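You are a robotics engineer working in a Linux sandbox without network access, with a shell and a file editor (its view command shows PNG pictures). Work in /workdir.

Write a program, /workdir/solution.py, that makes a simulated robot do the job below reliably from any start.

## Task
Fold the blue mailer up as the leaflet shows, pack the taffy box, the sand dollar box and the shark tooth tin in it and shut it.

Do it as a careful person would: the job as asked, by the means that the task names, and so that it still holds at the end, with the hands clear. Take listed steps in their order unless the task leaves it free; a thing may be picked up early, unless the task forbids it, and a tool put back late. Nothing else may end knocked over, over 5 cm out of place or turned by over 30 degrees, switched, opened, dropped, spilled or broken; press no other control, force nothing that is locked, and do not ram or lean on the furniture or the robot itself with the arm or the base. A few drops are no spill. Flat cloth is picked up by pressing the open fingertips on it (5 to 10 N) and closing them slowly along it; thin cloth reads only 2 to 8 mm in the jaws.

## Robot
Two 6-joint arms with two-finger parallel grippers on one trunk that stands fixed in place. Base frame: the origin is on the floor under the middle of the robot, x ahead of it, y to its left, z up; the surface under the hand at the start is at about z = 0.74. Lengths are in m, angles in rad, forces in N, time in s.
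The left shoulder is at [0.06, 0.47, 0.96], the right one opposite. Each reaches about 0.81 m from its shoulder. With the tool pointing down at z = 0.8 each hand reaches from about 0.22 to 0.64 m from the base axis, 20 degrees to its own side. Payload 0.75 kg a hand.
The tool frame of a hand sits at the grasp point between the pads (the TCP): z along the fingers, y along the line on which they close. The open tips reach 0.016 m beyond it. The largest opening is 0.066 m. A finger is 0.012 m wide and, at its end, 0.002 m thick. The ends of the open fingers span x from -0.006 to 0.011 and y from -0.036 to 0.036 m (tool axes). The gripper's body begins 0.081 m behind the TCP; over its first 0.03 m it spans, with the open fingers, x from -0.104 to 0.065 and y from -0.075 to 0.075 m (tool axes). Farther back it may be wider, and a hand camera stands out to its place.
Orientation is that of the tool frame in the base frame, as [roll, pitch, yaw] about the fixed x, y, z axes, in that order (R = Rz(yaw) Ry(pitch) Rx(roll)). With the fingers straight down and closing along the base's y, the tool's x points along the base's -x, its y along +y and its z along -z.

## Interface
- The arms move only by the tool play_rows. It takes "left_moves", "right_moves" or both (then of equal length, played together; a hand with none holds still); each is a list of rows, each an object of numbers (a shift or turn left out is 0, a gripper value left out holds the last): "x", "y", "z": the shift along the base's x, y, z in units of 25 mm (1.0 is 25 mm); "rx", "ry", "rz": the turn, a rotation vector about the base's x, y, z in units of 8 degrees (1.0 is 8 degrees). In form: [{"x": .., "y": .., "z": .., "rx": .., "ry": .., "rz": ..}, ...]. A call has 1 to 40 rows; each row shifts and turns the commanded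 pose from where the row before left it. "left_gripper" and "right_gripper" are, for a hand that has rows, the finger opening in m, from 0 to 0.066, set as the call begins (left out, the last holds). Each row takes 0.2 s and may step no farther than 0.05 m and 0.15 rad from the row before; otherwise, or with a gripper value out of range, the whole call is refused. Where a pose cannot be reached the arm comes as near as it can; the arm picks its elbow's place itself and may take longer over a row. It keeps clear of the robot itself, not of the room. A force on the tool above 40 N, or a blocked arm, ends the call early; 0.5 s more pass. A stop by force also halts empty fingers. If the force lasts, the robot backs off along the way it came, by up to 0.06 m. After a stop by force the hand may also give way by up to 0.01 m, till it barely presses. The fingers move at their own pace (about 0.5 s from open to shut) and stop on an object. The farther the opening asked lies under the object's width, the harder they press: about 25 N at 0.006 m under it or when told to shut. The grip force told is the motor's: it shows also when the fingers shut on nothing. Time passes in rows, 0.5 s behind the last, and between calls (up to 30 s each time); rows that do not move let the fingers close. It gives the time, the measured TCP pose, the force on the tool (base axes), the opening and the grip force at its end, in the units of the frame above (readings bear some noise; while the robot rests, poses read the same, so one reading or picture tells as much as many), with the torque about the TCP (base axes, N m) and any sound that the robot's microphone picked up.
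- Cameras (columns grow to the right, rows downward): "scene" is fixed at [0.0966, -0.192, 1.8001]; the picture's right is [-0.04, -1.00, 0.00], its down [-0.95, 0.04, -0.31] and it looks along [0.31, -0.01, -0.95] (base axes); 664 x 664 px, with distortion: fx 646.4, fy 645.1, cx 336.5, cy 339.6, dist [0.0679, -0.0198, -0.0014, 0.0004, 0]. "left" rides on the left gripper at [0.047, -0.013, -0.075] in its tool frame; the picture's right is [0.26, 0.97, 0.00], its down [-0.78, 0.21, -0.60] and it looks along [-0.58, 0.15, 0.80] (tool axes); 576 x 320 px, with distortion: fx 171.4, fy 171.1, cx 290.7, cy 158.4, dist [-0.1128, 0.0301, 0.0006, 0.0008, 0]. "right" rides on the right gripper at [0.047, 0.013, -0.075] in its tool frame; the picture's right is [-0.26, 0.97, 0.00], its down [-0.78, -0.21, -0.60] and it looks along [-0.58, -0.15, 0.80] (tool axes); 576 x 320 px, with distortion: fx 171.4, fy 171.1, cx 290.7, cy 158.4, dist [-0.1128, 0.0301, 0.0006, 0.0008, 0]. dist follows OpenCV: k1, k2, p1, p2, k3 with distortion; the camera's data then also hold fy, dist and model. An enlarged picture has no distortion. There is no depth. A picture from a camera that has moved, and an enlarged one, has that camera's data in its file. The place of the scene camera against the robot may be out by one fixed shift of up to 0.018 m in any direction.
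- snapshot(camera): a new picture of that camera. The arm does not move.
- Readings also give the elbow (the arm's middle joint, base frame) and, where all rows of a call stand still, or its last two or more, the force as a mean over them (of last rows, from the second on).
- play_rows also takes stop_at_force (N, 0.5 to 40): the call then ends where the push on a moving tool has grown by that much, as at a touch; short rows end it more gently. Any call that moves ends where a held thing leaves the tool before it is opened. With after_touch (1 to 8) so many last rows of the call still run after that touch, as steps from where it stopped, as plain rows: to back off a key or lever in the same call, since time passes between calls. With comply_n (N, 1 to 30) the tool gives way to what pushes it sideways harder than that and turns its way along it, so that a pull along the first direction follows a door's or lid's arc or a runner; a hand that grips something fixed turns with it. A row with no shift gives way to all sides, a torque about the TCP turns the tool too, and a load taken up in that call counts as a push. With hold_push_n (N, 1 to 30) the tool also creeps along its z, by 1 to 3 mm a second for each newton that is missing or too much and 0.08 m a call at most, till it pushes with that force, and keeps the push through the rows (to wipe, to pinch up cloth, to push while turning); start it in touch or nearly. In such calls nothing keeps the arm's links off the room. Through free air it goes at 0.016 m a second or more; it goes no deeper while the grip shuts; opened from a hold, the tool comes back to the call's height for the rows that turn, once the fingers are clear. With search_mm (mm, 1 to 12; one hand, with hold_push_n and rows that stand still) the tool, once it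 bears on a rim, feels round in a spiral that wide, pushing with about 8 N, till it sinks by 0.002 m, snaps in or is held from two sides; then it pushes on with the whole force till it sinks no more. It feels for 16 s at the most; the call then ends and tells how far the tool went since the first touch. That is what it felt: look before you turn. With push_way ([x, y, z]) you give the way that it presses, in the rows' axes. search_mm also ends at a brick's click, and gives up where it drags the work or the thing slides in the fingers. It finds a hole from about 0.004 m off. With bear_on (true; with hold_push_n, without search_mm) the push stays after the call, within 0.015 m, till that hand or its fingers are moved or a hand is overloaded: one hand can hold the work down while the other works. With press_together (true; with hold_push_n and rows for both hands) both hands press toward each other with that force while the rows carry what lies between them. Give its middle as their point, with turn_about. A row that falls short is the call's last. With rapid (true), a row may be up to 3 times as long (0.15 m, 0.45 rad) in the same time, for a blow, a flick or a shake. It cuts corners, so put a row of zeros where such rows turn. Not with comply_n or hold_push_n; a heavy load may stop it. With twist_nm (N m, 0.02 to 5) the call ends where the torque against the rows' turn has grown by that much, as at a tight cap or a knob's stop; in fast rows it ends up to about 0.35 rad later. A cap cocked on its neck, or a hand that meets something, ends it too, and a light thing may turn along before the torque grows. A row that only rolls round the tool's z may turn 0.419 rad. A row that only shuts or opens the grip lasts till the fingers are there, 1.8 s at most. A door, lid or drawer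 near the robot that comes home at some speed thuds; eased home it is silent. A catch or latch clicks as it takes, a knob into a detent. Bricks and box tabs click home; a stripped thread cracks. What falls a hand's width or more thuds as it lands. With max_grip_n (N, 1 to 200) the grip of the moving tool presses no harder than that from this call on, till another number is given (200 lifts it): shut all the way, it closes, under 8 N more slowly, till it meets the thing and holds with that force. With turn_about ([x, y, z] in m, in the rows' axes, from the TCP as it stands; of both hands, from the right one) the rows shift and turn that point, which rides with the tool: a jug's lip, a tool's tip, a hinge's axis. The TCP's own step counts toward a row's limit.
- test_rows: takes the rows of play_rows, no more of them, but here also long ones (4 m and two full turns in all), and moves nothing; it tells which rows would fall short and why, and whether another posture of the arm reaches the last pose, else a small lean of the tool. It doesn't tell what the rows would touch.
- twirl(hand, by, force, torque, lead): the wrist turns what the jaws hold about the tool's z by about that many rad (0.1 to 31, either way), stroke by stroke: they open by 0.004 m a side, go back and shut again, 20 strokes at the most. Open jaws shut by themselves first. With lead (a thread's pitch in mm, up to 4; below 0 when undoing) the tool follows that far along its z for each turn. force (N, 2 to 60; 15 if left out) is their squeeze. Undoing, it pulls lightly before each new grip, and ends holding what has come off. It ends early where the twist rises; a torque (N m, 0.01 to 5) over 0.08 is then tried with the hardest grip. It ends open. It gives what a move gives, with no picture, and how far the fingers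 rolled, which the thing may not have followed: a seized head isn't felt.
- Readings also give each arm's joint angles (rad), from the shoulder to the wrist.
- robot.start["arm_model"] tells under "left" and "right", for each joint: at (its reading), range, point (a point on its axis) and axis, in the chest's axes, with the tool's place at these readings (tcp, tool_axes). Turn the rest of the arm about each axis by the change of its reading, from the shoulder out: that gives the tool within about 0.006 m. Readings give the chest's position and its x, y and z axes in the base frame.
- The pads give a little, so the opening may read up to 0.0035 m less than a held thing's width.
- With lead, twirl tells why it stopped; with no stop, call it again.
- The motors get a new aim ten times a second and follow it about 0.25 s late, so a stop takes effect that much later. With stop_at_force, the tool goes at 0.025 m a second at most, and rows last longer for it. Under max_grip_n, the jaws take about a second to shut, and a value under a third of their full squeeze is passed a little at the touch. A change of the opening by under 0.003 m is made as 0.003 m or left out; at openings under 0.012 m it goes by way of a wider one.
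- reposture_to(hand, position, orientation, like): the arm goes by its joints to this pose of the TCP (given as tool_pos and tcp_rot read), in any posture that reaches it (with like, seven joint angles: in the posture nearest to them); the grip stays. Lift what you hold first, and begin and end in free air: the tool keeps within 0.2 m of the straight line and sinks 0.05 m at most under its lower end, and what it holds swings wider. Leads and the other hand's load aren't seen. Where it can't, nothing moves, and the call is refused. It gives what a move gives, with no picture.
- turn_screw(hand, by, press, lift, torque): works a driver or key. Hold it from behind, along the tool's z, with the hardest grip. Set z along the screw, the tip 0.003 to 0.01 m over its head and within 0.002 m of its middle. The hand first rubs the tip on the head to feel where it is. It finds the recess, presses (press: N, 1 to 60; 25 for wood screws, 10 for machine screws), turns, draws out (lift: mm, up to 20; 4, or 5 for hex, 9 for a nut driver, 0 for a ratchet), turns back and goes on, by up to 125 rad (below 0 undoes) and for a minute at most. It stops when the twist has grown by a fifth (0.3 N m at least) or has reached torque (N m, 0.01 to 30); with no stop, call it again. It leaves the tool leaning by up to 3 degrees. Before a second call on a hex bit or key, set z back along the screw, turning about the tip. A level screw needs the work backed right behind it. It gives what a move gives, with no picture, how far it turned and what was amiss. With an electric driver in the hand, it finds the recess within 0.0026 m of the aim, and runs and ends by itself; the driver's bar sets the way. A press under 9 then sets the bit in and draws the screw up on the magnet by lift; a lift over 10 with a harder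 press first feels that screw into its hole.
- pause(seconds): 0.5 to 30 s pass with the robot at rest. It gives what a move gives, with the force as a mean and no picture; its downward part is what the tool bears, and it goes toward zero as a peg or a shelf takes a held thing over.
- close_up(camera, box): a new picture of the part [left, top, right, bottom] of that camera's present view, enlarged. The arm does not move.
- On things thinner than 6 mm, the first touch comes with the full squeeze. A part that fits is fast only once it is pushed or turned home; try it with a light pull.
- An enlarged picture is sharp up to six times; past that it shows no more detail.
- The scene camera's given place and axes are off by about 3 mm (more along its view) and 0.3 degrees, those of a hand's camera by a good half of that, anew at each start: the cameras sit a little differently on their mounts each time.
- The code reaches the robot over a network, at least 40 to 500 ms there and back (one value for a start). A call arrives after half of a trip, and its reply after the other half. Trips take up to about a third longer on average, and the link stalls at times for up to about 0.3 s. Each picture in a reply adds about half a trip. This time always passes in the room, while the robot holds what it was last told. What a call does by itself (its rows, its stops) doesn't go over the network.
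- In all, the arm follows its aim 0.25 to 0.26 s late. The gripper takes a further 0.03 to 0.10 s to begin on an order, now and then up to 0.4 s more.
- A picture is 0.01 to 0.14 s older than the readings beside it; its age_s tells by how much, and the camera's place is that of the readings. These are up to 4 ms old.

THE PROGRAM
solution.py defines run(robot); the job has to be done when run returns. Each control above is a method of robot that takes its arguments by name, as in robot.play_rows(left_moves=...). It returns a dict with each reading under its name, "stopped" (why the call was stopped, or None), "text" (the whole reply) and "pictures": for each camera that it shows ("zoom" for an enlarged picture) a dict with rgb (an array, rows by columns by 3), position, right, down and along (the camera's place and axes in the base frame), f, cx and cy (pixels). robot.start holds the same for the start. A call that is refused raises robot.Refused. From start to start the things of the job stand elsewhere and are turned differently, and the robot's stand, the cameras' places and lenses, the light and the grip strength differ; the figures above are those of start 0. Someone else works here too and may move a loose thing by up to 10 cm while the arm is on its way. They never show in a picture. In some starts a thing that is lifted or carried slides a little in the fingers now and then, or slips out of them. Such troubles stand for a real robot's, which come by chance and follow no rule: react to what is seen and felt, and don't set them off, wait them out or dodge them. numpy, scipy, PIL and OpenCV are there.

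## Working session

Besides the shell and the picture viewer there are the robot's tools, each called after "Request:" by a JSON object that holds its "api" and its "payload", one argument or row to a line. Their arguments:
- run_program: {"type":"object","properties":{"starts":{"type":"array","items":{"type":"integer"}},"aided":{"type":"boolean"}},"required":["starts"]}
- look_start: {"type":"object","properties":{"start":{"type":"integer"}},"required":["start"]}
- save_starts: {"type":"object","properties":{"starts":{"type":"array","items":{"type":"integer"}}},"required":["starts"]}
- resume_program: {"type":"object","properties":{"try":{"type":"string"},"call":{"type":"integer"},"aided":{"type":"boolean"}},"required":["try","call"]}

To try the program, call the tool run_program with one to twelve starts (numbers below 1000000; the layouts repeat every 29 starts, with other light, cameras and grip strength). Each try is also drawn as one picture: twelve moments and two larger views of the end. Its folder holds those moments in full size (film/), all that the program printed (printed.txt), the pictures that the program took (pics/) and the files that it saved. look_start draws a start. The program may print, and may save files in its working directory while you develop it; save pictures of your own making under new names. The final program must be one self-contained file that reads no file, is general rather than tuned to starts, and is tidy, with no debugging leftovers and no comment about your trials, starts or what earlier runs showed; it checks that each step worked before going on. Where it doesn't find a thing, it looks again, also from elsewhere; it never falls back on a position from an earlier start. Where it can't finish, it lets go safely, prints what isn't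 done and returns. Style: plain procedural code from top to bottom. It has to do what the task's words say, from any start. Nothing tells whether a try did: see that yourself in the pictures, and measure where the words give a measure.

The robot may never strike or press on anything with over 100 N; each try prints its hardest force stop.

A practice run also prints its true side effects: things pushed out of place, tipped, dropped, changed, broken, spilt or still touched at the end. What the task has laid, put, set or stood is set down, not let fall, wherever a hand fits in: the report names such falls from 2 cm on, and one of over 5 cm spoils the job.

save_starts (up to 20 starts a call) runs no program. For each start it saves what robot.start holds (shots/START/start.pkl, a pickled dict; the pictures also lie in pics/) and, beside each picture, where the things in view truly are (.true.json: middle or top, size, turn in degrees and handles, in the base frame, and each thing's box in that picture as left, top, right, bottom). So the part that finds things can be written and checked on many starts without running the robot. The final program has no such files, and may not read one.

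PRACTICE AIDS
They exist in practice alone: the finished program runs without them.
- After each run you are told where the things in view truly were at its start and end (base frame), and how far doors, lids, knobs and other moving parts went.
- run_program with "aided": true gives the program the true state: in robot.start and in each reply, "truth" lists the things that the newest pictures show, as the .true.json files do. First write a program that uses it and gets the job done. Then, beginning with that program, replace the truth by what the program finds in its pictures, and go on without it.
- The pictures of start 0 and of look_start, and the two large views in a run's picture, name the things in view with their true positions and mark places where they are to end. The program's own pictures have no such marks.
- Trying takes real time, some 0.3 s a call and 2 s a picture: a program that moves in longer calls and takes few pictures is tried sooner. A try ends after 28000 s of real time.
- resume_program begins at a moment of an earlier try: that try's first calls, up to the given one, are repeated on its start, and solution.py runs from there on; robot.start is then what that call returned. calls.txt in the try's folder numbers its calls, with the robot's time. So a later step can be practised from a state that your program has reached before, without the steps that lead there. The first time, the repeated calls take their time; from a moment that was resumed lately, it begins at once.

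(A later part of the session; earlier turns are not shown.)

```bash
cd /workdir && ls && cat B && wc -l core.py dev.py see.py find.py act.py start.py items.py fold.py lid.py main.py tail.py && cat core.py dev.py
```

```text
B
L
V
__pycache__
act.py
core.py
dev.py
dg.py
dry.py
e30.py
e31.py
find.py
fit0.py
fold.py
geo.py
items.py
kin.py
lay.py
lib0.py
lid.py
m0.png
m1.png
main.py
mk
mont.py
old
pics
rect.png
rect.py
runs
see.py
shots
solution.py
start.py
start0
t1.py
t10.py
t11.py
t12.py
t13.py
t14.py
t15.py
t16.py
t17.py
t18.py
t19.py
t2.py
t3.py
t4.py
t5.py
t6.py
t7.py
t8.py
t9.py
tail.py
#!/bin/bash
cd /workdir; ./mk core.py dev.py see.py find.py act.py start.py items.py fold.py lid.py main.py tail.py "$@"
  220 core.py
   82 dev.py
  313 see.py
   59 find.py
  112 act.py
   68 start.py
  202 items.py
  313 fold.py
  146 lid.py
   71 main.py
    7 tail.py
 1593 total
from contextlib import suppress

import cv2
import numpy as np
from scipy.ndimage import map_coordinates
from scipy.spatial import ConvexHull
from scipy.spatial.transform import Rotation

S = {}
SIDE = {"left": 1, "right": -1}
OTHER = {"left": "right", "right": "left"}
TABLE = 0.74
OPEN = 0.066
UP = np.array([0, 0, 1.0])
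DOWN = np.diag([-1.0, 1.0, -1.0])
UPPER, BEND = np.hypot(0.0596, 0.3), np.arctan2(0.0596, 0.3)
LINKS = np.array([[0, 0, 0], [0.0596, 0, 0.3], [0, 0, 0.2], [0, 0, 0.1], [0, 0, 0.105], [0, 0, 0.095]])
STIFFNESS = np.array([90.0, 265, 227, 40, 80, 30])
NO_PUSH = np.zeros(3)


class Upset(Exception):
    """A step has gone wrong and may be tried again."""


class GiveUp(Exception):
    """A step can't be done."""


def rot(v):
    return cv2.Rodrigues(np.array(v, float))[0]


def rotvec(R):
    return Rotation.from_matrix(R).as_rotvec()


def about(axis, degrees):
    return rot(np.eye(3)["xyz".index(axis)] * np.radians(degrees))


def unit(v):
    return np.array(v, float) / np.linalg.norm(v)


def aim(z, x):
    """Tool axes with the fingers along z and the camera's side toward x."""
    z = unit(z)
    x = unit(np.array(x, float) - z * np.dot(x, z))
    return np.array([x, np.cross(z, x), z]).T


def shoulder(hand):
    return np.array([0.06, 0.47 * SIDE[hand], 0.96])


def links(hand, q):
    """Places of the joints and of the TCP, and the tool's axes."""
    points, R = [shoulder(hand)], np.eye(3)
    for axis, angle, link in zip((2, 1, 1, 2, 1, 2), q, LINKS):
        R = R @ rot(np.eye(3)[axis] * angle)
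        points.append(points[-1] + R @ link)
    return np.array(points), R


def forward(hand, q):
    points, R = links(hand, q)
    return points[-1], R


def inverse(hand, p, R, near=None):
    wrist = p - 0.2 * R[:, 2] - shoulder(hand)
    d = min(np.linalg.norm(wrist), UPPER + 0.2999)
    q1 = np.arctan2(wrist[1], wrist[0])
    lean = np.arctan2(np.hypot(wrist[0], wrist[1]), wrist[2])
    q2 = lean - np.arccos((UPPER ** 2 + d * d - 0.09) / (2 * UPPER * d)) - BEND
    q3 = lean + np.arccos((0.09 + d * d - UPPER ** 2) / (0.6 * d)) - q2
    M = (rot([0, 0, q1]) @ rot([0, q2 + q3, 0])).T @ R
    q = np.array([q1, q2, q3, np.arctan2(M[1, 2], M[0, 2]), np.arccos(np.clip(M[2, 2], -1, 1)),
                  np.arctan2(M[2, 1], -M[2, 0])])
    if near is None:
        return q
    both = [q, q + [0, 0, 0, np.pi, -2 * q[4], np.pi]]
    for c in both:
        c[[3, 5]] = near[[3, 5]] + (c[[3, 5]] - near[[3, 5]] + np.pi) % (2 * np.pi) - np.pi
    return min(both, key=lambda c: np.abs(c - near).sum())


def true_pose(hand, q, error=None):
    """Where the tool truly is at these joint readings; error: joint offsets, base shift and turn."""
    e = S["error"][hand] if error is None else error
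    p, R = forward(hand, q + e[:6])
    Q = rot(e[9:12])
    return shoulder(hand) + e[6:9] + Q @ (p - shoulder(hand)), Q @ R


def joints_for(hand, p, R, near=None):
    e = S["error"][hand]
    Q = rot(e[9:12]).T
    return inverse(hand, shoulder(hand) + Q @ (p - shoulder(hand) - e[6:9]), Q @ R, near) - e[:6]


def read_pose(hand):
    reply = S["reply"]
    return np.array(reply[hand + "_tool_pos"]), Rotation.from_euler("xyz", reply[hand + "_tcp_rot"]).as_matrix()


def read_joints(hand):
    q = np.array(S["reply"][hand + "_joint angles"])[[0, 1, 3, 4, 5, 6]]
    q[[0, 3, 5]] *= -SIDE[hand]
    return inverse(hand, *read_pose(hand), near=q)


def where(hand):
    return true_pose(hand, read_joints(hand))


def lag(hand, q, way):
    """How far the joints rest from their command: sag, and friction against the way they last moved."""
    points = links(hand, q)[0]
    reach = np.linalg.norm(points[4, :2] - points[0, :2])
    load = 0.45 + 1.45 * reach
    sag = np.array([0, 0.94 * load, 0.38, 0, 0, 0])
    friction = np.array([0.10, 0.70 * load, 0.42, 0.18, 0.22, 0.16])
    return np.radians(sag - friction * way)


def give(hand, q, push):
    """How far the soft joints have to be commanded beyond q for the fingertips to push with that force."""
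    points, R = links(hand, q)
    across = [-np.sin(q[0]), np.cos(q[0]), 0]
    forearm = unit(points[4] - points[3])
    axes = np.array([[0, 0, 1], across, across, forearm, R @ [np.sin(q[5]), np.cos(q[5]), 0], R[:, 2]])
    return np.cross(axes, points[-1] + 0.016 * R[:, 2] - points[:-1]) @ push / STIFFNESS


def between(a, b, t):
    """A way point is a place, axes and, if given, the force that the fingertips exert there."""
    a, b = (*a, NO_PUSH), (*b, NO_PUSH)
    return a[0] + t * (b[0] - a[0]), rot(t * rotvec(b[1] @ a[1].T)) @ a[1], a[2] + t * (b[2] - a[2])


def rows_for(paths, step, turn):
    """Rows that take the hands' true poses through their way points, and the state after each row."""
    rows = {hand: [] for hand in paths}
    states = {hand: [] for hand in paths}
    now = {hand: S["arm"][hand] for hand in paths}
    for i in range(max(len(path) for path in paths.values())):
        ends = {hand: (now[hand]["goal"], path[min(i, len(path) - 1)]) for hand, path in paths.items()}
        n = max(max(np.linalg.norm(b[0] - a[0]) / step, np.linalg.norm(rotvec(b[1] @ a[1].T)) / turn)
                for a, b in ends.values())
        n = max(1, int(np.ceil(n - 1e-6)))
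        for k in range(1, n + 1):
            for hand, (a, b) in ends.items():
                old, goal = now[hand], between(a, b, k / n)
                q = joints_for(hand, *goal[:2], near=old["q"])
                q = q + give(hand, q, goal[2])
                ahead = q - old["trail"]
                way = np.clip(old["way"] + 0.75 * ahead / np.radians(0.12), -1, 1)
                command = forward(hand, q - lag(hand, q, way))
                shift, spin = command[0] - old["command"][0], rotvec(command[1] @ old["command"][1].T)
                over = max(1, np.linalg.norm(shift) / 0.0495, np.linalg.norm(spin) / 0.148)
                shift, spin = shift / over, spin / over
                command = (old["command"][0] + shift, rot(spin) @ old["command"][1])
                now[hand] = {"goal": goal, "q": q, "trail": q - 0.25 * ahead, "way": way, "command": command}
                states[hand].append(now[hand])
                values = np.r_[shift / 0.025, np.degrees(spin) / 8]
                rows[hand].append(dict(zip(("x", "y", "z", "rx", "ry", "rz"), map(float, values))))
    return rows, states


def order(control, **args):
    S["reply"] = getattr(S["robot"], control)(**args)
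    S["heard"] += [line for line in S["reply"]["text"].splitlines() if line.startswith("heard")]
    return S["reply"]


def move(paths, step=0.03, turn=0.11, grip=None, **options):
    """Play way points (true poses in the base frame)."""
    rows, states = rows_for(paths, step, turn)
    count = len(next(iter(rows.values())))
    for first in range(0, count, 40):
        args = {hand + "_moves": rows[hand][first:first + 40] for hand in paths}
        args.update({hand + "_gripper": float(width) for hand, width in (grip or {}).items()})
        reply = order("play_rows", **args, **options)
        if reply["stopped"] or any("out of reach" in key for key in reply):
            for hand in SIDE if reply["stopped"] else paths:
                rest_here(hand)
            if reply["stopped"]:
                raise Upset(reply["stopped"])
            return
        for hand in paths:
            state = states[hand][first:first + 40][-1]
            S["arm"][hand] = dict(state, trail=state["q"])


def rest_here(hand, command=None):
    """Go on from where the hand is; a command that isn't known is estimated, till the next swing."""
    q = read_joints(hand)
    if command is None:
        command = forward(hand, q - lag(hand, q, 0.3))
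        S["adrift"].add(hand)
    S["arm"][hand] = {"goal": where(hand), "q": q, "trail": q, "way": np.zeros(6), "command": command}


def trim(*hands):
    """In free air: let the next move start from where the joints have come to rest."""
    for hand in hands:
        S["arm"][hand] = dict(S["arm"][hand], trail=read_joints(hand))


def swing(hand, p, R):
    """Go by the joints, which also makes the commanded pose known."""
    q = joints_for(hand, p, R)
    p, R = forward(hand, q)
    like = q * [-SIDE[hand], 1, 1, -SIDE[hand], 1, -SIDE[hand]]
    order("reposture_to", hand=hand, position=p.tolist(), like=np.insert(like, 2, 0).tolist(),
          orientation=Rotation.from_matrix(R).as_euler("xyz").tolist())
    S["adrift"].discard(hand)
    rest_here(hand, None if S["reply"]["stopped"] else (p, R))
import pickle, os, glob, time
np.set_printoptions(precision=4,suppress=True,linewidth=200)
ASSIST=False; UNTIL=None
class Done(Exception): pass
def log(*a):
    with open('log.txt','a') as f: print(*a,file=f)
class Counted:
    def __init__(s,r,n=0): s.r=r; s.n=n; s.start=r.start; s.Refused=r.Refused; s.last=None; s.T={x['name']:dict(x,n=n) for x in r.start.get('truth',[])}
    def __getattr__(s,k):
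        f=getattr(s.r,k)
        def g(**kw):
            s.n+=1; r=f(**kw); s.last=r; s.T.update({x['name']:dict(x,n=s.n) for x in r.get('truth',[])})
            if r.get('stopped'): log('  STOP call',s.n,r['stopped'][:110])
            for line in r.get('text','').split('\n'):
                if any(w in line.lower() for w in ('sound','click','heard','thud','microph')): log('  TEXT',s.n,line[:140])
            for q in r:
                if 'out of reach' in q: log('  SHORT call',s.n,q[:5],r[q])
            return r
        return g
def ckpt(name):
    if 'DRY' in globals(): return
    wait(.5); S['stage']=S.get('stage',0)+1
    d={k:v for k,v in S.items() if k not in('robot','scene','views')}; d['n']=S['robot'].n; d['T']=S['robot'].T; d['scene']=slim(S['scene']); d['views']=[slim(v) for v in S.get('views',[])]
    r=S['reply']; pickle.dump(d,open('ck_%d_%.1f_%.3f.pkl'%(d['n'],r['clock'],r['left_tool_pos'][0]),'wb')); log('CKPT',name,d['n'],'t=%.0f'%r['clock'])
    if UNTIL and UNTIL in name: raise Done
def resume(robot):
    """begin, or pick up the checkpoint that matches robot.start"""
    r=robot.start
    if r.get('clock',0)<1: begin(Counted(robot)); S['skip']=0; return
    fs=sorted(glob.glob('/workdir/runs/*/ck_*_%.1f_%.3f.pkl'%(r['clock'],r['left_tool_pos'][0])))
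    if not fs:
        fs=[f for f in sorted(glob.glob('/workdir/runs/*/ck_*_*_%.3f.pkl'%r['left_tool_pos'][0])) if abs(float(f.split('_')[-2])-r['clock'])<3]
    d=pickle.load(open(fs[-1],'rb')); S.update(d); S['robot']=Counted(robot,d['n']); S['robot'].T=d['T']; S['reply']=r; S['skip']=d['stage']
    S['views']=[coloured(as_view(v['name'],v)|({'q':v['q']} if 'q' in v else {})) for v in d['views']]; log('RESUMED',fs[-1])
def skip():
    S['skip']-=1; return S['skip']>=0
def tdict(r): return {x['name']:x for x in r.get('truth',[])}
UV={'':(0,0),' right inner wall':(181.3,0),' left inner wall':(-181.3,0),' right wall top':(149.8,0),' left wall top':(-149.8,0),' right outer wall':(117.4,0),' left outer wall':(-117.4,0),' left front ear':(-107.3,-79.1),' right front ear':(107.3,-79.1),' left back ear':(-107.3,79.1),' right back ear':(107.3,79.1)}
def flat_truth(T):
    m=T['blue mailer']
    k=[n for n in UV if 'blue mailer'+n in T and T['blue mailer'+n].get('n')==m.get('n') and T['blue mailer'+n]['centre'][2]<.7445 and abs(T['blue mailer'+n].get('now',0))<3]
    if len(k)<4: return np.array([*m['centre'][:2],.74]),about('z',m['yaw'])
    A=np.array([UV[n] for n in k])/1000@[1,1j]; B=np.array([T['blue mailer'+n]['centre'][:2] for n in k])@[1,1j]
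    a=np.angle(((B-B.mean())*np.conj(A-A.mean())).sum()); c=B.mean()-A.mean()*np.exp(1j*a)
    return np.array([c.real,c.imag,.74]),about('z',np.degrees(a))
SHORT={'front wall':'F','back wall':'B','lid':'Lid','tuck flap':'Tuck'}; MINE={'front':'F','back':'B','lid':'Lid','tuck':'Tuck'}
for s_,n_ in (('l','left'),('r','right')):
    for a_,b_ in (('front ear','FE'),('back ear','BE'),('outer wall','O'),('wall top','T'),('inner wall','I'),('lid wing','W')): SHORT[n_+' '+a_]=s_+b_; MINE[n_+' '+a_.replace('lid ','')]=s_+b_
def tangles(T=None):
    return {SHORT[n[12:]]:t['now'] for n,t in (S['robot'].T if T is None else T).items() if 'now' in t and n[12:] in SHORT}
def boxoff():
    T=S['robot'].T
    if 'blue mailer' not in T: return np.zeros(3)
    c,M=flat_truth(T); return np.r_[local(c-S.get('gauge',0))[:2],(yaw_of(M)-yaw_of(S['box'][1])+180)%360-180]
def offby(): return 'box(%.0f %.0f y%.0f)'%tuple(boxoff())
def changes():
    A=tangles(); old=S.get('shown',{}); d={k:v for k,v in A.items() if abs(v-old.get(k,0))>2.5}; S['shown']={**old,**d}
    return ' '.join('%s=%.0f'%kv for kv in sorted(d.items()))
def show(tag,h,tip=(3,0,15)):
    tip=np.array(tip)/1000; p,R=where(h); g,Rg=S['arm'][h]['goal'][:2]; r=S['reply']; m=S['robot'].T.get('blue mailer',{})
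    log('  ',tag,h[0],'tip',local(p+R@tip).round().astype(int),'d',(local(p+R@tip)-local(g+Rg@tip)).round().astype(int),'F',(S['box'][1].T@r[h+'_contact_force']).round().astype(int),'w%.0f'%(r[h+'_grip_width']*1e3),offby(),'t%s'%m['tilt'] if m.get('tilt') else '',changes())
def slim(v): return {k:x for k,x in v.items() if not (isinstance(x,np.ndarray) and x.shape==v['rgb'].shape[:2])}
def keep(name,views,**more):
    S['k']=S.get('k',0)+1
    pickle.dump(dict(views=[slim(v) for v in views],box=S.get('box'),angles=dict(S['angles']),error=dict(S['error']),truth=dict(S['robot'].T),gauge=S.get('gauge',0),n=S['robot'].n,**more),open('v%02d_%s.pkl'%(S['k'],name),'wb'))
def report(box,misfits,changed,loose):
    names=changed+[n for n in loose if n not in changed]
    A=tangles(); d=boxoff(); moved=local(box[0])[:2]
    err={n:S['angles'].get(n,0)-A[MINE[n]] for n in S['angles'] if MINE[n] in A}
    bad=bool(A) and (np.hypot(*d[:2])>6 or abs(d[2])>3 or any(abs(err.get(n,0))>15 for n in changed))
    log('  LOOK %d'%S['k'],'FAIL'*int(bad),'err(%.1f %.1f y%.1f)'%tuple(d),'moved %.0f'%np.hypot(*moved),'mis',' '.join('%.3g'%m for m in misfits),' '.join('%s=%.0f(%+.0f)'%(MINE[n],S['angles'][n],err.get(n,np.nan)) for n in names if n in changed or abs(err.get(n,0))>6))
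    if bad and ASSIST:
        c,M=flat_truth(S['robot'].T); S['box']=c-S['gauge'],M; S['angles'].update({n:A[MINE[n]] for n in S['angles'] if MINE[n] in A})
def itemoff(name):
    t=S['robot'].T.get(name); f=S['items'].get(name)
    if not t or not f: return 'no truth' if f else 'NOT FOUND'
    p=180 if name==TAFFY else 90
    return 'err %s y%.0f'%(((np.array(t['centre'])-S['gauge']-f[0])[:2]*1e3).round(),0 if name==TIN else (t['yaw']-f[1]+p/2)%p-p/2)
def truthof(name):
    t=S['robot'].T.get(name)
    if not t: return ''
    c,M=flat_truth(S['robot'].T); return 'at %s yaw %.0f tilt %s'%((M.T@(np.array(t['centre'])-c)*1e3).round(),(t.get('yaw',0)-yaw_of(M)+45)%90-45,t.get('tilt'))
```

```bash
cd /workdir && cat lid.py main.py tail.py
```

```text
LID_HINGE = np.array([0, 52.5, 59.5])


def spoke(degrees):
    """Direction in the mailer's frame, counted from backward over upward to forward."""
    return np.array([0, np.cos(np.radians(degrees)), np.sin(np.radians(degrees))])


def lid_angle():
    return S["angles"]["back"] + S["angles"]["lid"]


def hold_floor(hand):
    s = SIDE[hand]
    hold(hand, (20 * s, -8, 3), about("x", 8) @ chisel(90 - 90 * s, 70, s), 0.085)


def crease_tuck(hand):
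    """Pinch the tuck flap from the side and roll it over."""
    s = -SIDE[hand]

    def pose(u, tilt, tuck, force=0):
        lid = lid_angle() + tilt
        point = LID_HINGE + 99.6 * spoke(lid) + 22 * spoke(lid + tuck) + [u * s, 0, 0]
        return at(point, aim((-s, 0, 0), spoke(lid + tuck)), push=-force * spoke(lid + 90))

    hold_floor(OTHER[hand])
    glide({hand: pose(150, 0, S["angles"].get("tuck", 0))}, grip={hand: 0.05})
    glance({"lid": S["angles"]["lid"], "tuck": S["angles"].get("tuck", 0)})
    tuck = S["angles"]["tuck"]
    move({hand: [pose(80, 0, tuck)]})
    trim(hand)
    move({hand: [pose(59, 0, tuck)]}, step=0.01)
    jaws(hand, 0)
    show('pinched', hand)  #dev
    move({hand: [pose(59, min(b / 4, 4), b, min(b / 8, 2)) for b in np.linspace(tuck, 120, 13)]})
    show('rolled', hand)  #dev
    wait(2)
    move({hand: [pose(59, 2, b) for b in range(110, 59, -10)]})
    jaws(hand, 0.02)
    move({hand: [pose(150, 2, 60)]})
    show('off', hand)  #dev
    rise(OTHER[hand], 0.11)
    withdraw()
    return confirm({"lid": -22, "tuck": 60}, {"tuck": 40})


def fold_wing(hand):
    """Push a wing of the lid far over, from behind."""
    s = -SIDE[hand]
    u = np.array([s, 0, 0])

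    def pose(wing, force, tilt, d=33):
        w, normal = np.radians(wing), spoke(lid_angle() + tilt + 90)
        along, across = np.cos(w) * u + np.sin(w) * normal, np.cos(w) * normal - np.sin(w) * u
        R = about("x", 10) @ chisel(90 + 90 * s + s * np.interp(wing, (0, 90, 165), (15, 0, -20)), 28, s)
        point = LID_HINGE + 77 * u + 39 * spoke(lid_angle() + tilt) + d * along - (2 + 4 * abs(np.cos(w))) * across
        return at(point, R, push=force * across)

    hold_floor(OTHER[hand])
    glide({hand: pose(-20, 0, -10, 100)}, grip={hand: 0})
    move({hand: [pose(-25, 0, 0, 40)]})
    trim(hand)
    move({hand: [pose(*a) for a in ((0, 1, 0), (18, 5, 10), (40, 5, 9), (65, 5, 6), (90, 5, 1), (110, 5, -5), (130, 5, -12),
                                    (150, 6, -18), (160, 5, -20))]}, step=0.008)
    show('wing', hand)  #dev
    wait(3)
    move({hand: [pose(*a) for a in ((145, 3, -15), (120, 1, -8), (95, 0, -3), (70, 0, 0), (50, 0, 0, 70))]}, step=0.02)
    show('off', hand)  #dev
    rise(OTHER[hand], 0.11)
    withdraw()
    return confirm({"lid": -25, hand + " wing": 96}, {hand + " wing": 80})


def hold_wall(hand):
    """Press on a side wall with one fingertip; the other lies against its outer face."""
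    s = -SIDE[hand]
    R, tip = about("x", 8) @ chisel(90 + 90 * s, 45, s), (3, s * 4.5, 15.5)
    pose = lambda u, w, force=0: at((u * s, 0, w), R, tip, (-0.08 * force * s, 0, -force))
    S["holder"] = hand
    glide({hand: pose(125, 110)}, grip={hand: 0.009})
    glance()
    move({hand: [pose(98, 66)]})
    trim(hand)
    move({hand: [pose(90, 64), pose(82, 64)] + [pose(82, 61, force) for force in (0, 3, 7, 12, 18)]}, step=0.004)
    show('holding', hand, tip)  #dev


def push_lid(hand, end):
    """Push the lid over to that angle, keep it there a while and follow it back."""
    s, start = -SIDE[hand], lid_angle()
    lean = lambda b: about("x", np.interp(b, (60, 150), (-25, 5))) @ chisel(90 + 90 * s, np.interp(b, (60, 150), (32, 72)), s)
    pose = lambda b, force: at(LID_HINGE + np.interp(b, (60, 130), (92, 85)) * spoke(b)
                               - np.interp(b, (60, 130), (12, 3)) * spoke(b + 90), lean(b), push=force * spoke(b + 90))
    p, R, _ = pose(start - 10, 0)
    glide({hand: (p - np.interp(start, (60, 130), (0.1, 0.03)) * R[:, 2], R)}, grip={hand: 0})
    move({hand: [(p, R)]})
    move({hand: [pose(b, np.interp(b, (175, 183), (3, 8))) for b in np.linspace(start, end, 12)]}, step=0.012)
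    show('lid', hand)  #dev
    wait(5)
    move({hand: [pose(b, 0) for b in np.linspace(160, max(100, start - 15), 5)]}, step=0.02)
    show('up', hand)  #dev
    rise(hand, 0.03, np.interp(start, (60, 130), (0.1, 0.03)))


def tuck_in(hand):
    """Bend the tuck flap in with the lower finger, and lower it behind the front wall."""
    s, lid, tuck = SIDE[hand], lid_angle(), S["angles"]["tuck"]
    R, tip = chisel(90 - 12 * s, 68, -s), rear_tip(-s, 0.057)

    def pose(lid, tuck, force=0, drag=0):
        along, across = spoke(lid + tuck), spoke(lid + tuck + 90)
        point = LID_HINGE + (35 * s, 0, 0) + 99.6 * spoke(lid) + 37 * along - 2 * across
        return at(point, R, tip, force * across - drag * along)

    glide({hand: pose(lid - 16, tuck)}, grip={hand: 0.057})
    move({hand: [pose(lid - 6, tuck)]})
    trim(hand)
    for a in ((lid + 2, tuck, 0.5), (135, 76, 3, 1), (138, 90, 5, 1), (141, 103, 6.5), (143, 116, 7.5), (150, 116, 7, -1),
              (157, 114, 6, -2)):
        move({hand: [pose(*a)]}, step=0.012)
        show('tuck%d/%d' % a[:2], hand, tip)  #dev
    move({hand: [pose(158, 104), at((35 * s, -62, 72), R, tip), at((35 * s, -70, 120), R, tip)]}, step=0.012)
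    show('off', hand, tip)  #dev


def shut():
    """Shut the lid once with its tuck flap outside, which sets its crease; then tuck the flap in and press it home."""
    if lid_angle() < 100:
        face_robot()
    hold_wall("right")
    if lid_angle() < 125:
        push_lid("left", 175)
        glance({"lid": 51, "tuck": 56})
    if lid_angle() > 115 and S["angles"]["tuck"] < 85:
        tuck_in("left")
        look({"lid": 66, "tuck": 102})
    if lid_angle() > 140 and S["angles"]["tuck"] > 80:
        push_lid("left", 184)
    jaws("right", 0.016)
    rise("right", 0.05, 0.05)
    withdraw()
    wait(10)
    return confirm({"lid": 91, "tuck": 89}, {"lid": 84, "tuck": 76})


def let_go():
    """Take the hands off whatever they touch and out of the way; a held item goes back to where it lay."""
    held, S["held"] = S["held"], None
    for hand in sorted(SIDE, key=lambda hand: hand == S["holder"]):
        rest_here(hand, S["arm"][hand]["command"])
        if held and held[1] == hand and in_fingers(*held[:2]):
            rise(hand, max(0.01, TABLE + 0.1 - where(hand)[0][2]))
            put_down(*held)
        elif where(hand)[0][2] < TABLE + 0.2:
            jaws(hand, min(OPEN, S["reply"][hand + "_grip_width"] + 0.008))
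            rise(hand, 0.02, 0.08)
    withdraw()


def insist(what, *steps):
    """Do the steps till the last one tells that they have worked."""
    if skip(): return  #dev
    upset = False
    for _ in range(5):
        log('STEP', what)  #dev
        try:
            if upset:
                let_go()
                look({name: S["angles"][name] for name in loose_hinges()})
            upset = False
            if [step() for step in steps][-1]:
                ckpt(what)  #dev
                return
            log('NOT DONE', what)  #dev
        except (Upset, S["robot"].Refused) as trouble:
            log('UPSET', what, trouble)  #dev
            print(what + ":", trouble)
            upset = True
    raise GiveUp(what)


def find_all():
    S["views"] = [coloured(view) for view in find_blank()]
    for name in ITEMS:
        S["items"][name] = find_item(name, S["views"], REGION)
        log(' ', name, itemoff(name))  #dev
    S["were"] = {name: locate(name)[0] for name in ITEMS}
    return True


def run(robot):
    resume(robot)  #dev
    try:
        insist("finding the things", find_all)
        for name in sorted(ITEMS, key=lambda name: S["were"][name][0]):
            insist("setting the " + name + " aside", lambda: park(name))
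        insist("laying the blank out", withdraw, look, lay_out)
        insist("folding the front wall", fold_front)
        insist("folding the back wall", fold_back)
        for hand in ("right", "left"):
            insist("folding the " + hand + " ears", face_robot, lambda: fold_ears(hand))
        for hand in SIDE:
            insist("folding the " + hand + " side", face_robot, lambda: fold_side(hand))
        insist("creasing the tuck flap", face_robot, lambda: crease_tuck("left"))
        for hand in SIDE:
            insist("folding the " + hand + " wing", face_robot, lambda: fold_wing(hand))
        for name in ITEMS:
            insist("packing the " + name, face_robot, lambda: pack(name))
        insist("shutting the lid", shut)
    except GiveUp as step:
        log('GIVE UP', step)  #dev
        print("Not done:", step, "and the steps after it")
        with suppress(Upset, robot.Refused):
            let_go()


_run=run
def run(robot):
    try: _run(robot)
    except Done: return
    if 'DRY' not in globals(): S['robot'].pause(seconds=30); look(); log('END',tangles().get('Lid'),tangles().get('Tuck'))
```

```bash
cd /workdir && cat see.py find.py
```

```text
def mount(hand):
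    """Nominal place and axes of a hand's camera in its tool frame."""
    s = SIDE[hand]
    axes = np.array([[0.2560 * s, 0.9667, 0], [-0.7762, 0.2055 * s, -0.5960], [-0.5761, 0.1528 * s, 0.8030]]).T
    return np.array([0.047, -0.0128 * s, -0.0758]), Rotation.from_matrix(axes).as_matrix()


def ramp(values, low, high):
    return np.clip((values - low) / (high - low), 0, 1)


def as_view(name, picture):
    """A picture with its camera's data and its maps of blue against the warm tone of the wood."""
    view = dict(picture, name=name, axes=np.array([picture["right"], picture["down"], picture["along"]]).T)
    red, _, blue = np.moveaxis(picture["rgb"].astype(np.float32), 2, 0)
    view["contrast"], view["tone"] = blue - red, (blue - red) / (blue + red + 30)
    view["card"] = ramp(view["tone"], 0.14, 0.24) - ramp(view["tone"], -0.06, -0.14)
    if name in SIDE:
        place, axes = mount(name)
        R = Rotation.from_matrix(view["axes"] @ axes.T).as_matrix()
        view["q"] = inverse(name, view["position"] - R @ place, R, near=S["arm"][name]["q"])
    return view


def hand_view(hand):
    return as_view(hand, S["robot"].snapshot(camera=hand)["pictures"][hand])


def scene_view(centre, width):
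    """An enlarged picture of the scene camera, about that wide at that place."""
    scene = S["scene"]
    size = np.array(scene["rgb"].shape[1::-1])
    half = min(size.min() / 2 - 1, width / 2 * scene["f"] / np.linalg.norm(centre - scene["position"]))
    middle = np.clip(project(scene, centre), half, size - half)
    box = [int(k) for k in np.r_[middle - half, middle + half]]
    return as_view("scene", S["robot"].close_up(camera="scene", box=box)["pictures"]["zoom"])


def corrected(view, error=None):
    """The view with its camera where the calibration puts it."""
    name = view["name"]
    e = S["error"][name] if error is None else error
    if name == "scene":
        return dict(view, position=view["position"] + e[:3], axes=rot(e[3:]) @ view["axes"])
    p, R = true_pose(name, view["q"], e)
    place, axes = mount(name)
    return dict(view, position=p + R @ (place + e[12:15]), axes=R @ rot(e[15:]) @ axes)


def project(view, points):
    d = (points - view["position"]) @ view["axes"]
    z = np.maximum(d[..., 2], 0.35 * np.hypot(d[..., 0], d[..., 1]) + 1e-6)
    x, y = d[..., 0] / z, d[..., 1] / z
    k1, k2, p1, p2 = view.get("dist", np.zeros(4))[:4]
    r2 = x * x + y * y
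    k = 1 + k1 * r2 + k2 * r2 * r2
    x, y = x * k + 2 * p1 * x * y + p2 * (r2 + 2 * x * x), y * k + p1 * (r2 + 2 * y * y) + 2 * p2 * x * y
    return np.stack([view["f"] * x + view["cx"], view.get("fy", view["f"]) * y + view["cy"]], -1)


def lookup(image, pixels):
    return map_coordinates(image, [pixels[..., 1], pixels[..., 0]], order=1)


def grid(*ranges):
    return np.stack(np.meshgrid(*ranges, indexing="ij"), -1).reshape(-1, len(ranges))


def around(middle, reach, step):
    return middle + step * np.arange(-round(reach / step), round(reach / step) + 1)


def best_place(views, marks, places, yaws):
    """Score, place and yaw at which a thing's marks (a map's name, points on the thing, weights) are all seen best."""
    best = (-np.inf,)
    places = np.c_[places, np.full(len(places), TABLE)]
    for yaw in yaws:
        spots = [(key, places[:, None] + points @ about("z", yaw).T, weights) for key, points, weights in marks]
        seen = np.array([np.min([(lookup(view[key], project(view, points)) * weights).mean(1)
                                 for key, points, weights in spots], 0) for view in views])
        score = (seen * np.abs(seen)).sum(0)
        top = (score > score.max() - 0.01) & (np.abs(places - places[score.argmax()]).max(1) < 0.03)
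        best = max(best, (score.max(), places[top].mean(0), yaw), key=lambda found: found[0])
    return best


def square(centre, reach, step):
    return grid(around(centre[0], reach, step), around(centre[1], reach, step))


def draw_blank():
    """The mailer's panels: the panel each hangs on, the way out from its crease, that crease, its outline (mm)."""
    both = lambda half: half + [(-u, v) for u, v in half]
    panels = {"floor": (None, (0, 1), 0, both([(88.3, -51.5), (88.3, 51.5)])),
              "front": ("floor", (0, -1), 51.5, both([(84.8, -109.5), (84.8, -51.5)])),
              "back": ("floor", (0, 1), 51.5, both([(84.8, 51.5), (84.8, 109.5)])),
              "lid": ("back", (0, 1), 109.5, both([(77, 109.5), (77, 209.1)])),
              "tuck": ("lid", (0, 1), 209.1, both([(72.3, 209.1), (72.3, 239), (70.5, 246.5), (65.7, 254),
                                                   (58, 258.8), (50, 260.3)]))}
    ear = np.array([(84.8, 54.7), (128, 54.7), (131.8, 58.8), (131.8, 91.2), (107, 105.8), (84.8, 107.3)])
    wing = [(77, 112), (92.5, 116.5), (101.5, 123), (109, 131), (119.5, 145), (125.6, 154.5), (125.6, 185), (77, 202.8)]
    for side in SIDE:
        for name, parent, outline in (
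                ("front ear", "front", ear * (1, -1)), ("back ear", "back", ear), ("wing", "lid", wing),
                ("outer wall", "floor", [(88.3, -53), (88.3, 53), (146.3, 53), (146.3, -53)]),
                ("wall top", side + " outer wall", [(146.3, -49.3), (146.3, 49.3), (153.1, 49), (153.1, -49)]),
                ("inner wall", side + " wall top", [(153.1, -49), (153.1, 49), (208.8, 45.5), (208.8, -45.5)])):
            panels[side + " " + name] = (parent, (-SIDE[side], 0), outline[0][0], np.array(outline) * (-SIDE[side], 1))
    return {name: (parent, np.array([*out, 0.0]), crease / 1000, ConvexHull(np.array(outline) / 1000))
            for name, (parent, out, crease, outline) in panels.items()}


PANELS = draw_blank()


def within(hull, points):
    return (points[:, :2] @ hull.equations[:, :2].T + hull.equations[:, 2]).max(1) <= 0


def sample_blank():
    """Points along the panels' edges (panel, point, way out, is a crease) and over their faces (panel, point)."""
    edges, faces = [], []
    spots = grid(around(0, 0.21, 0.01), around(0.075, 0.19, 0.01), [0])
    for k, (_, _, _, hull) in enumerate(PANELS.values()):
        faces += [(k, spot) for spot in spots[within(hull, spots)]]
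        for (a, b), line in zip(hull.points[hull.simplices], hull.equations):
            count = int(np.linalg.norm(b - a) / 0.006)
            edges += [(k, np.r_[a + (b - a) * (i + 0.5) / count, 0], np.r_[line[:2], 0]) for i in range(count)]
    panel, point, out = map(np.array, zip(*edges))
    crease = np.any([within(hull, point + 0.0005 * out) for *_, hull in PANELS.values()], 0)
    return (panel, point, out, crease), tuple(map(np.array, zip(*faces)))


EDGES, FACES = sample_blank()


def panel_poses(box, angles):
    """Axes and origin of every panel's middle plane."""
    poses = {None: (box[1], box[0] + 0.0015 * UP)}
    for name, (parent, out, crease, _) in PANELS.items():
        R, origin = poses[parent]
        Q = R @ rot(np.radians(angles.get(name, 0)) * np.array([out[1], -out[0], 0]))
        poses[name] = Q, origin + (R - Q) @ out * crease
    return tuple(map(np.array, zip(*list(poses.values())[1:])))


def turned(poses, panel, vectors):
    return np.einsum("nij,nj->ni", poses[0][panel], vectors)


def placed(poses, panel, points):
    return turned(poses, panel, points) + poses[1][panel]


def covered(poses, eye, rays, names=PANELS):
    """Which rays from the eye meet one of these panels."""
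    hit = np.zeros(len(rays), bool)
    for R, origin, (name, (*_, hull)) in zip(*poses, PANELS.items()):
        if name in names:
            start, way = (eye - origin) @ R, rays @ R
            far = -start[2] / (way[:, 2] + 1e-12)
            hit |= (far > 0) & within(hull, start + far[:, None] * way)
    return hit


def match_outline(view, poses, reach):
    """Pair the model's outline against the table with the edges seen within reach (m) of it."""
    panel, point, out, crease = EDGES
    spot, outward, normal = placed(poses, panel, point), turned(poses, panel, out), poses[0][panel][:, :, 2]
    ray = spot - view["position"]
    aside = np.cross(np.cross(outward, normal), ray)
    aside *= (np.sign((aside * outward).sum(1)) / (np.linalg.norm(aside, axis=1) + 1e-12))[:, None]
    skin = 0.0015 * np.where(crease[:, None], aside, -np.sign((ray * normal).sum(1))[:, None] * normal)
    free = ~covered(poses, view["position"], ray + 0.004 * aside)
    panel, spot, aside, along = panel[free], (spot + skin)[free], aside[free], np.cross(outward, normal)[free]
    pixel = project(view, spot)
    across = (project(view, spot + 0.001 * along) - pixel)[:, ::-1] * (1, -1)
    across /= np.linalg.norm(across, axis=1, keepdims=True) + 1e-12
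    per_mm = ((project(view, spot + 0.001 * aside) - pixel) * across).sum(1)
    across, per_mm = across * np.sign(per_mm)[:, None], np.abs(per_mm) + 1e-3
    steps = around(0, 4 + min(45, np.max(per_mm, initial=0) * reach * 1000 + 1), 0.5)
    line = pixel[:, None] + steps[:, None] * across[:, None]
    contrast, card = lookup(view["contrast"], line), lookup(view["card"], line)
    drop = contrast[:, 4:-8] - contrast[:, 8:-4]
    near = np.abs(steps[6:-6]) <= per_mm[:, None] * reach * 1000 + 0.5
    good = (card[:, :-12] > 0.5) & (card[:, 12:] < -0.5) & near & (drop > 10)
    good[:, 1:-1] &= (drop[:, 1:-1] >= drop[:, :-2]) & (drop[:, 1:-1] > drop[:, 2:])
    good[:, [0, -1]] = False
    seen = good.any(1)
    k = (drop * good).argmax(1)[seen]
    a, b, c = (drop[seen, k + i] for i in (-1, 0, 1))
    offset = steps[6:-6][k] + 0.25 * (a - c) / (a - 2 * b + c)
    panel, across = panel[seen], across[seen]
    point = np.einsum("nji,nj->ni", poses[0][panel], spot[seen] - poses[1][panel])
    return panel, point, pixel[seen] + offset[:, None] * across, across / (0.5 * per_mm[seen, None] + 0.4)


def settle(model, spread, reaches):
    """Adjust a model (numbers -> views and panel poses) till its outline lies on the edges seen."""
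    def misses(x):
        views, poses = model(x * spread)
        return np.concatenate([((project(view, placed(poses, panel, point)) - pixel) * scale).sum(1)
                               for view, (panel, point, pixel, scale) in zip(views, matches)])

    x = np.zeros(len(spread))
    for reach in reaches:
        views, poses = model(x * spread)
        matches = [match_outline(view, poses, reach) for view in views]
        miss = misses(x)
        slope = np.array([misses(x + d) - miss for d in 0.01 * np.eye(len(x))]) * 100
        weighted = 0.25 * slope / (1 + (miss / (reach * 300)) ** 2)
        step = -np.linalg.solve(weighted @ slope.T + np.eye(len(x)), weighted @ miss + x)
        x = x + step
    return x * spread, np.abs(miss + step @ slope), matches


def shifted(box, x):
    return box[0] + (x[0], x[1], 0), about("z", x[2]) @ box[1]


def yaw_of(R):
    return np.degrees(np.arctan2(R[1, 0], R[0, 0]))


def search_mailer(views, angles, centre, reach, yaws):
    """The pose near centre at which the mailer, with its hinges at these angles, lies on most blue."""
    points = placed(panel_poses((np.zeros(3), np.eye(3)), angles), *FACES)[::3]
    for step, turn in ((0.025, 15), (0.008, 4)):
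        _, centre, yaw = best_place(views, [("card", points, 1)], square(centre, reach, step), yaws)
        reach, yaws = step, around(yaw, 12, 4)
    return centre, about("z", yaw)


def calibrate(views, reaches):
    """Find the arms' and the cameras' errors, and the blank's pose, from views of the flat blank."""
    arm = np.r_[np.radians([0.5, 0.7, 0.7, 3, 3, 3]), [0.001] * 3, [0.0035] * 3, [0.002] * 3, [0.0035] * 3]
    spread = np.r_[arm, arm, [0.01] * 3, [0.005] * 3, 0.05, 0.05, 20]
    errors = lambda x: {"left": x[:18], "right": x[18:36], "scene": x[36:42]}
    model = lambda x: ([corrected(view, errors(x)[view["name"]]) for view in views],
                       panel_poses(shifted(S["box"], x[42:]), {}))
    x, miss, matches = settle(model, spread, reaches)
    S["error"], S["box"] = errors(x), shifted(S["box"], x[42:])
    return miss, matches


def blue_under(views, poses, flap, others):
    """How much blue, less wood, the panels of a flap cover in the views where the other panels don't."""
    panel, point = (part[np.isin(np.array(list(PANELS))[FACES[0]], flap)] for part in FACES)
    spots, normals = placed(poses, panel, point), poses[0][panel][:, :, 2]
    total = -3 * (spots[:, 2] < TABLE - 0.008).sum()
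    for view in views:
        rays = spots - view["position"]
        facing = np.abs((rays * normals).sum(1)) / np.linalg.norm(rays, axis=1)
        total += (lookup(view["card"], project(view, spots)) * facing)[~covered(poses, view["position"], rays, others)].sum()
    return total


def scan_hinge(views, box, angles, name, expected):
    """The hinge's angle at which its flap accounts best for the blue that the other panels leave over."""
    flap = [name]
    for other, (parent, *_) in PANELS.items():
        flap += [other] * (parent in flap)
    doubt = 0.08 + 16 * sum(PANELS[part][3].volume for part in flap)
    score = lambda angle: blue_under(views, panel_poses(box, dict(angles, **{name: angle})), flap,
                                     set(PANELS) - set(flap)) - doubt * abs(angle - expected)
    return max(expected + 6 * np.arange(round((-36 - expected) / 6), round((126 - expected) / 6)), key=score)


def fit_mailer(views, box, expected, changed, loose):
    """Fit the mailer to the views: its pose, its hinges' angles, the share of it on wood, and the blue it covers."""
    angles, free = dict(expected), list(dict.fromkeys(changed + loose))
    bent = lambda x: dict(angles, **{name: angles[name] + d for name, d in zip(free, x[3:])})
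    for _ in range(4):
        angles.update({name: expected[name] for name in loose if name not in changed})
        for name in changed * min(2, len(changed)):
            angles[name] = scan_hinge(views, box, angles, name, expected[name])
        x, _, _ = settle(lambda x: (views, panel_poses(shifted(box, x), bent(x))),
                         np.r_[0.015, 0.015, 8, [8] * len(free)], (0.02, 0.015, 0.01, 0.006, 0.004, 0.003, 0.003))
        box, angles = shifted(box, x), bent(x)
        if np.hypot(x[0], x[1]) < 0.003 and abs(x[2]) < 1:
            break
    poses, names = panel_poses(box, angles), list(PANELS)
    card = np.concatenate([lookup(view["card"], project(view, placed(poses, *FACES))) for view in views])
    return box, angles, (1 + (card < -0.5).sum()) / (1 + (np.abs(card) > 0.5).sum()), \
        sum(blue_under(views, poses, [name], names[:k]) for k, name in enumerate(names))


def loose_hinges():
    """The creased hinges that nothing holds in place yet."""
    standing = [side for side in SIDE if S["angles"].get(side + " inner wall", 0) > 70]
    held = [side + part for side in standing for part in (" front ear", " back ear", " outer wall", " wall top", " inner wall")]
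    return [name for name in S["angles"] if name not in held + ["front", "back"] * bool(standing)]


def look(expected=None):
    """Measure the mailer's pose and its hinges; those that are expected to have changed are sought widely."""
    wait(0.5)
    pictures = [hand_view(hand) for hand in SIDE] + [scene_view(S["box"][0] + S["box"][1] @ (0, 0.05, 0.05), 0.55)]
    keep('look', pictures, expected=expected)  #dev
    views, loose = [corrected(view) for view in pictures], loose_hinges()
    box, angles, changed = S["box"], dict(S["angles"], **(expected or {})), list(expected or {})
    S["box"], S["angles"], misfit, blue = fit_mailer(views, box, angles, changed, loose)
    fits = [misfit, blue]  #dev
    if misfit > 0.04:
        moved = search_mailer(views, angles, box[0], 0.15, around(yaw_of(box[1]), 60, 15))
        moved = fit_mailer(views, moved, angles, changed, loose)
        fits += moved[2:]  #dev
        if moved[2] < misfit and moved[3] > blue + 15:
            S["box"], S["angles"] = moved[:2]
    report(box, fits, changed, loose)  #dev
    return pictures


TAFFY, SAND, TIN = "taffy box", "sand dollar box", "shark tooth tin"
ITEMS = {TAFFY: np.array([0.110, 0.045]), SAND: np.array([0.052, 0.052]), TIN: np.array([0.053, 0.053])}
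THICK = 0.016
REGION = grid(around(0.47, 0.32, 0.008), around(0, 0.6, 0.008))


def coloured(view):
    """The corrected view with maps of the items' colours, which are judged against that of the wood."""
    view = corrected(view)
    colour = np.log(cv2.GaussianBlur(view["rgb"], (0, 0), 0.7).astype(np.float32) + 5)
    pixels = project(view, np.c_[REGION, np.full(len(REGION), TABLE)])
    pixels = pixels[lookup(view["tone"], pixels) < -0.13].astype(int)
    wood = np.median(colour[pixels[:, 1], pixels[:, 0]], 0) if len(pixels) > 20 else np.log([185, 155, 110])
    red, light, blue = np.moveaxis(colour - wood, 2, 0)
    red, blue = red - light, blue - light
    view["yellow"] = ramp(0.3 * np.minimum(light, 0) - blue, 0.08, 0.2) * ramp(red, -0.16, -0.1)
    view["pink"] = ramp(blue, 0.2, 0.32) * ramp(red, -0.1, -0.03) * ramp(light, -0.9, -0.6)
    view["cream"] = ramp(colour[..., 1] - min(wood[1], np.log(195)), 0.1, 0.25) * ramp(blue, 0.06, 0.14)
    view["slate"] = ramp(blue, 0.15, 0.28) * ramp(red, -0.08, -0.16) * ramp(light, 0.3, 0.1)
    view["solid"] = np.maximum(view["yellow"], ramp(blue, 0.1, 0.3))
    view["wood"] = (1 - view["yellow"]) * ramp(blue, 0.2, 0.12) * ramp(red, -0.12, -0.07)
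    return view


def ring(radius, height, corners=False):
    angles = np.radians(np.arange(0, 360, 15))
    points = np.c_[np.cos(angles), np.sin(angles)]
    if corners:
        points /= np.abs(points).max(1, keepdims=True)
    return np.c_[points * radius, np.full(len(points), height)]


def item_marks(name, base=0):
    """The marks of an item's top."""
    marks = [({TAFFY: "pink", SAND: "cream", TIN: "yellow"}[name], ring(0.014, base + THICK), 1)]
    return marks + [("slate", ring(0.0255, base + THICK), 1.3)] * (name == SAND)


def find_item(name, views, places):
    """Place and yaw of an item that lies on the table at one of these places, or None."""
    half, corners = ITEMS[name] / 2, name != TIN
    for _ in range(3):
        marks = item_marks(name) + [("wood", ring(np.linalg.norm(half) + 0.01, THICK / 2), 1.1)]
        score, place, _ = best_place(views, marks, places, [0])
        if score < 0.3:
            return None
        places = places[np.linalg.norm(places - place[:2], axis=1) > 0.04]
        yaws = {TAFFY: range(0, 180, 10), SAND: range(0, 90, 10), TIN: [0]}[name]
        for reach, step, margin in ((half[0] - 0.01, 0.004, 0.005), (0.004, 0.001, 0.002)):
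            points = np.concatenate([ring(half + side * margin, height, corners)
                                     for side in (-1, 1) for height in (0, THICK)])
            marks = [("pink" if name == TAFFY else "solid", points, np.repeat([2, -2], len(points) // 2))]
            score, place, yaw = best_place(views, marks, square(place, reach, step), yaws)
            yaws = around(yaw, 8 * corners, 2)
        if score > 0.1:
            return place, yaw
    return None
```

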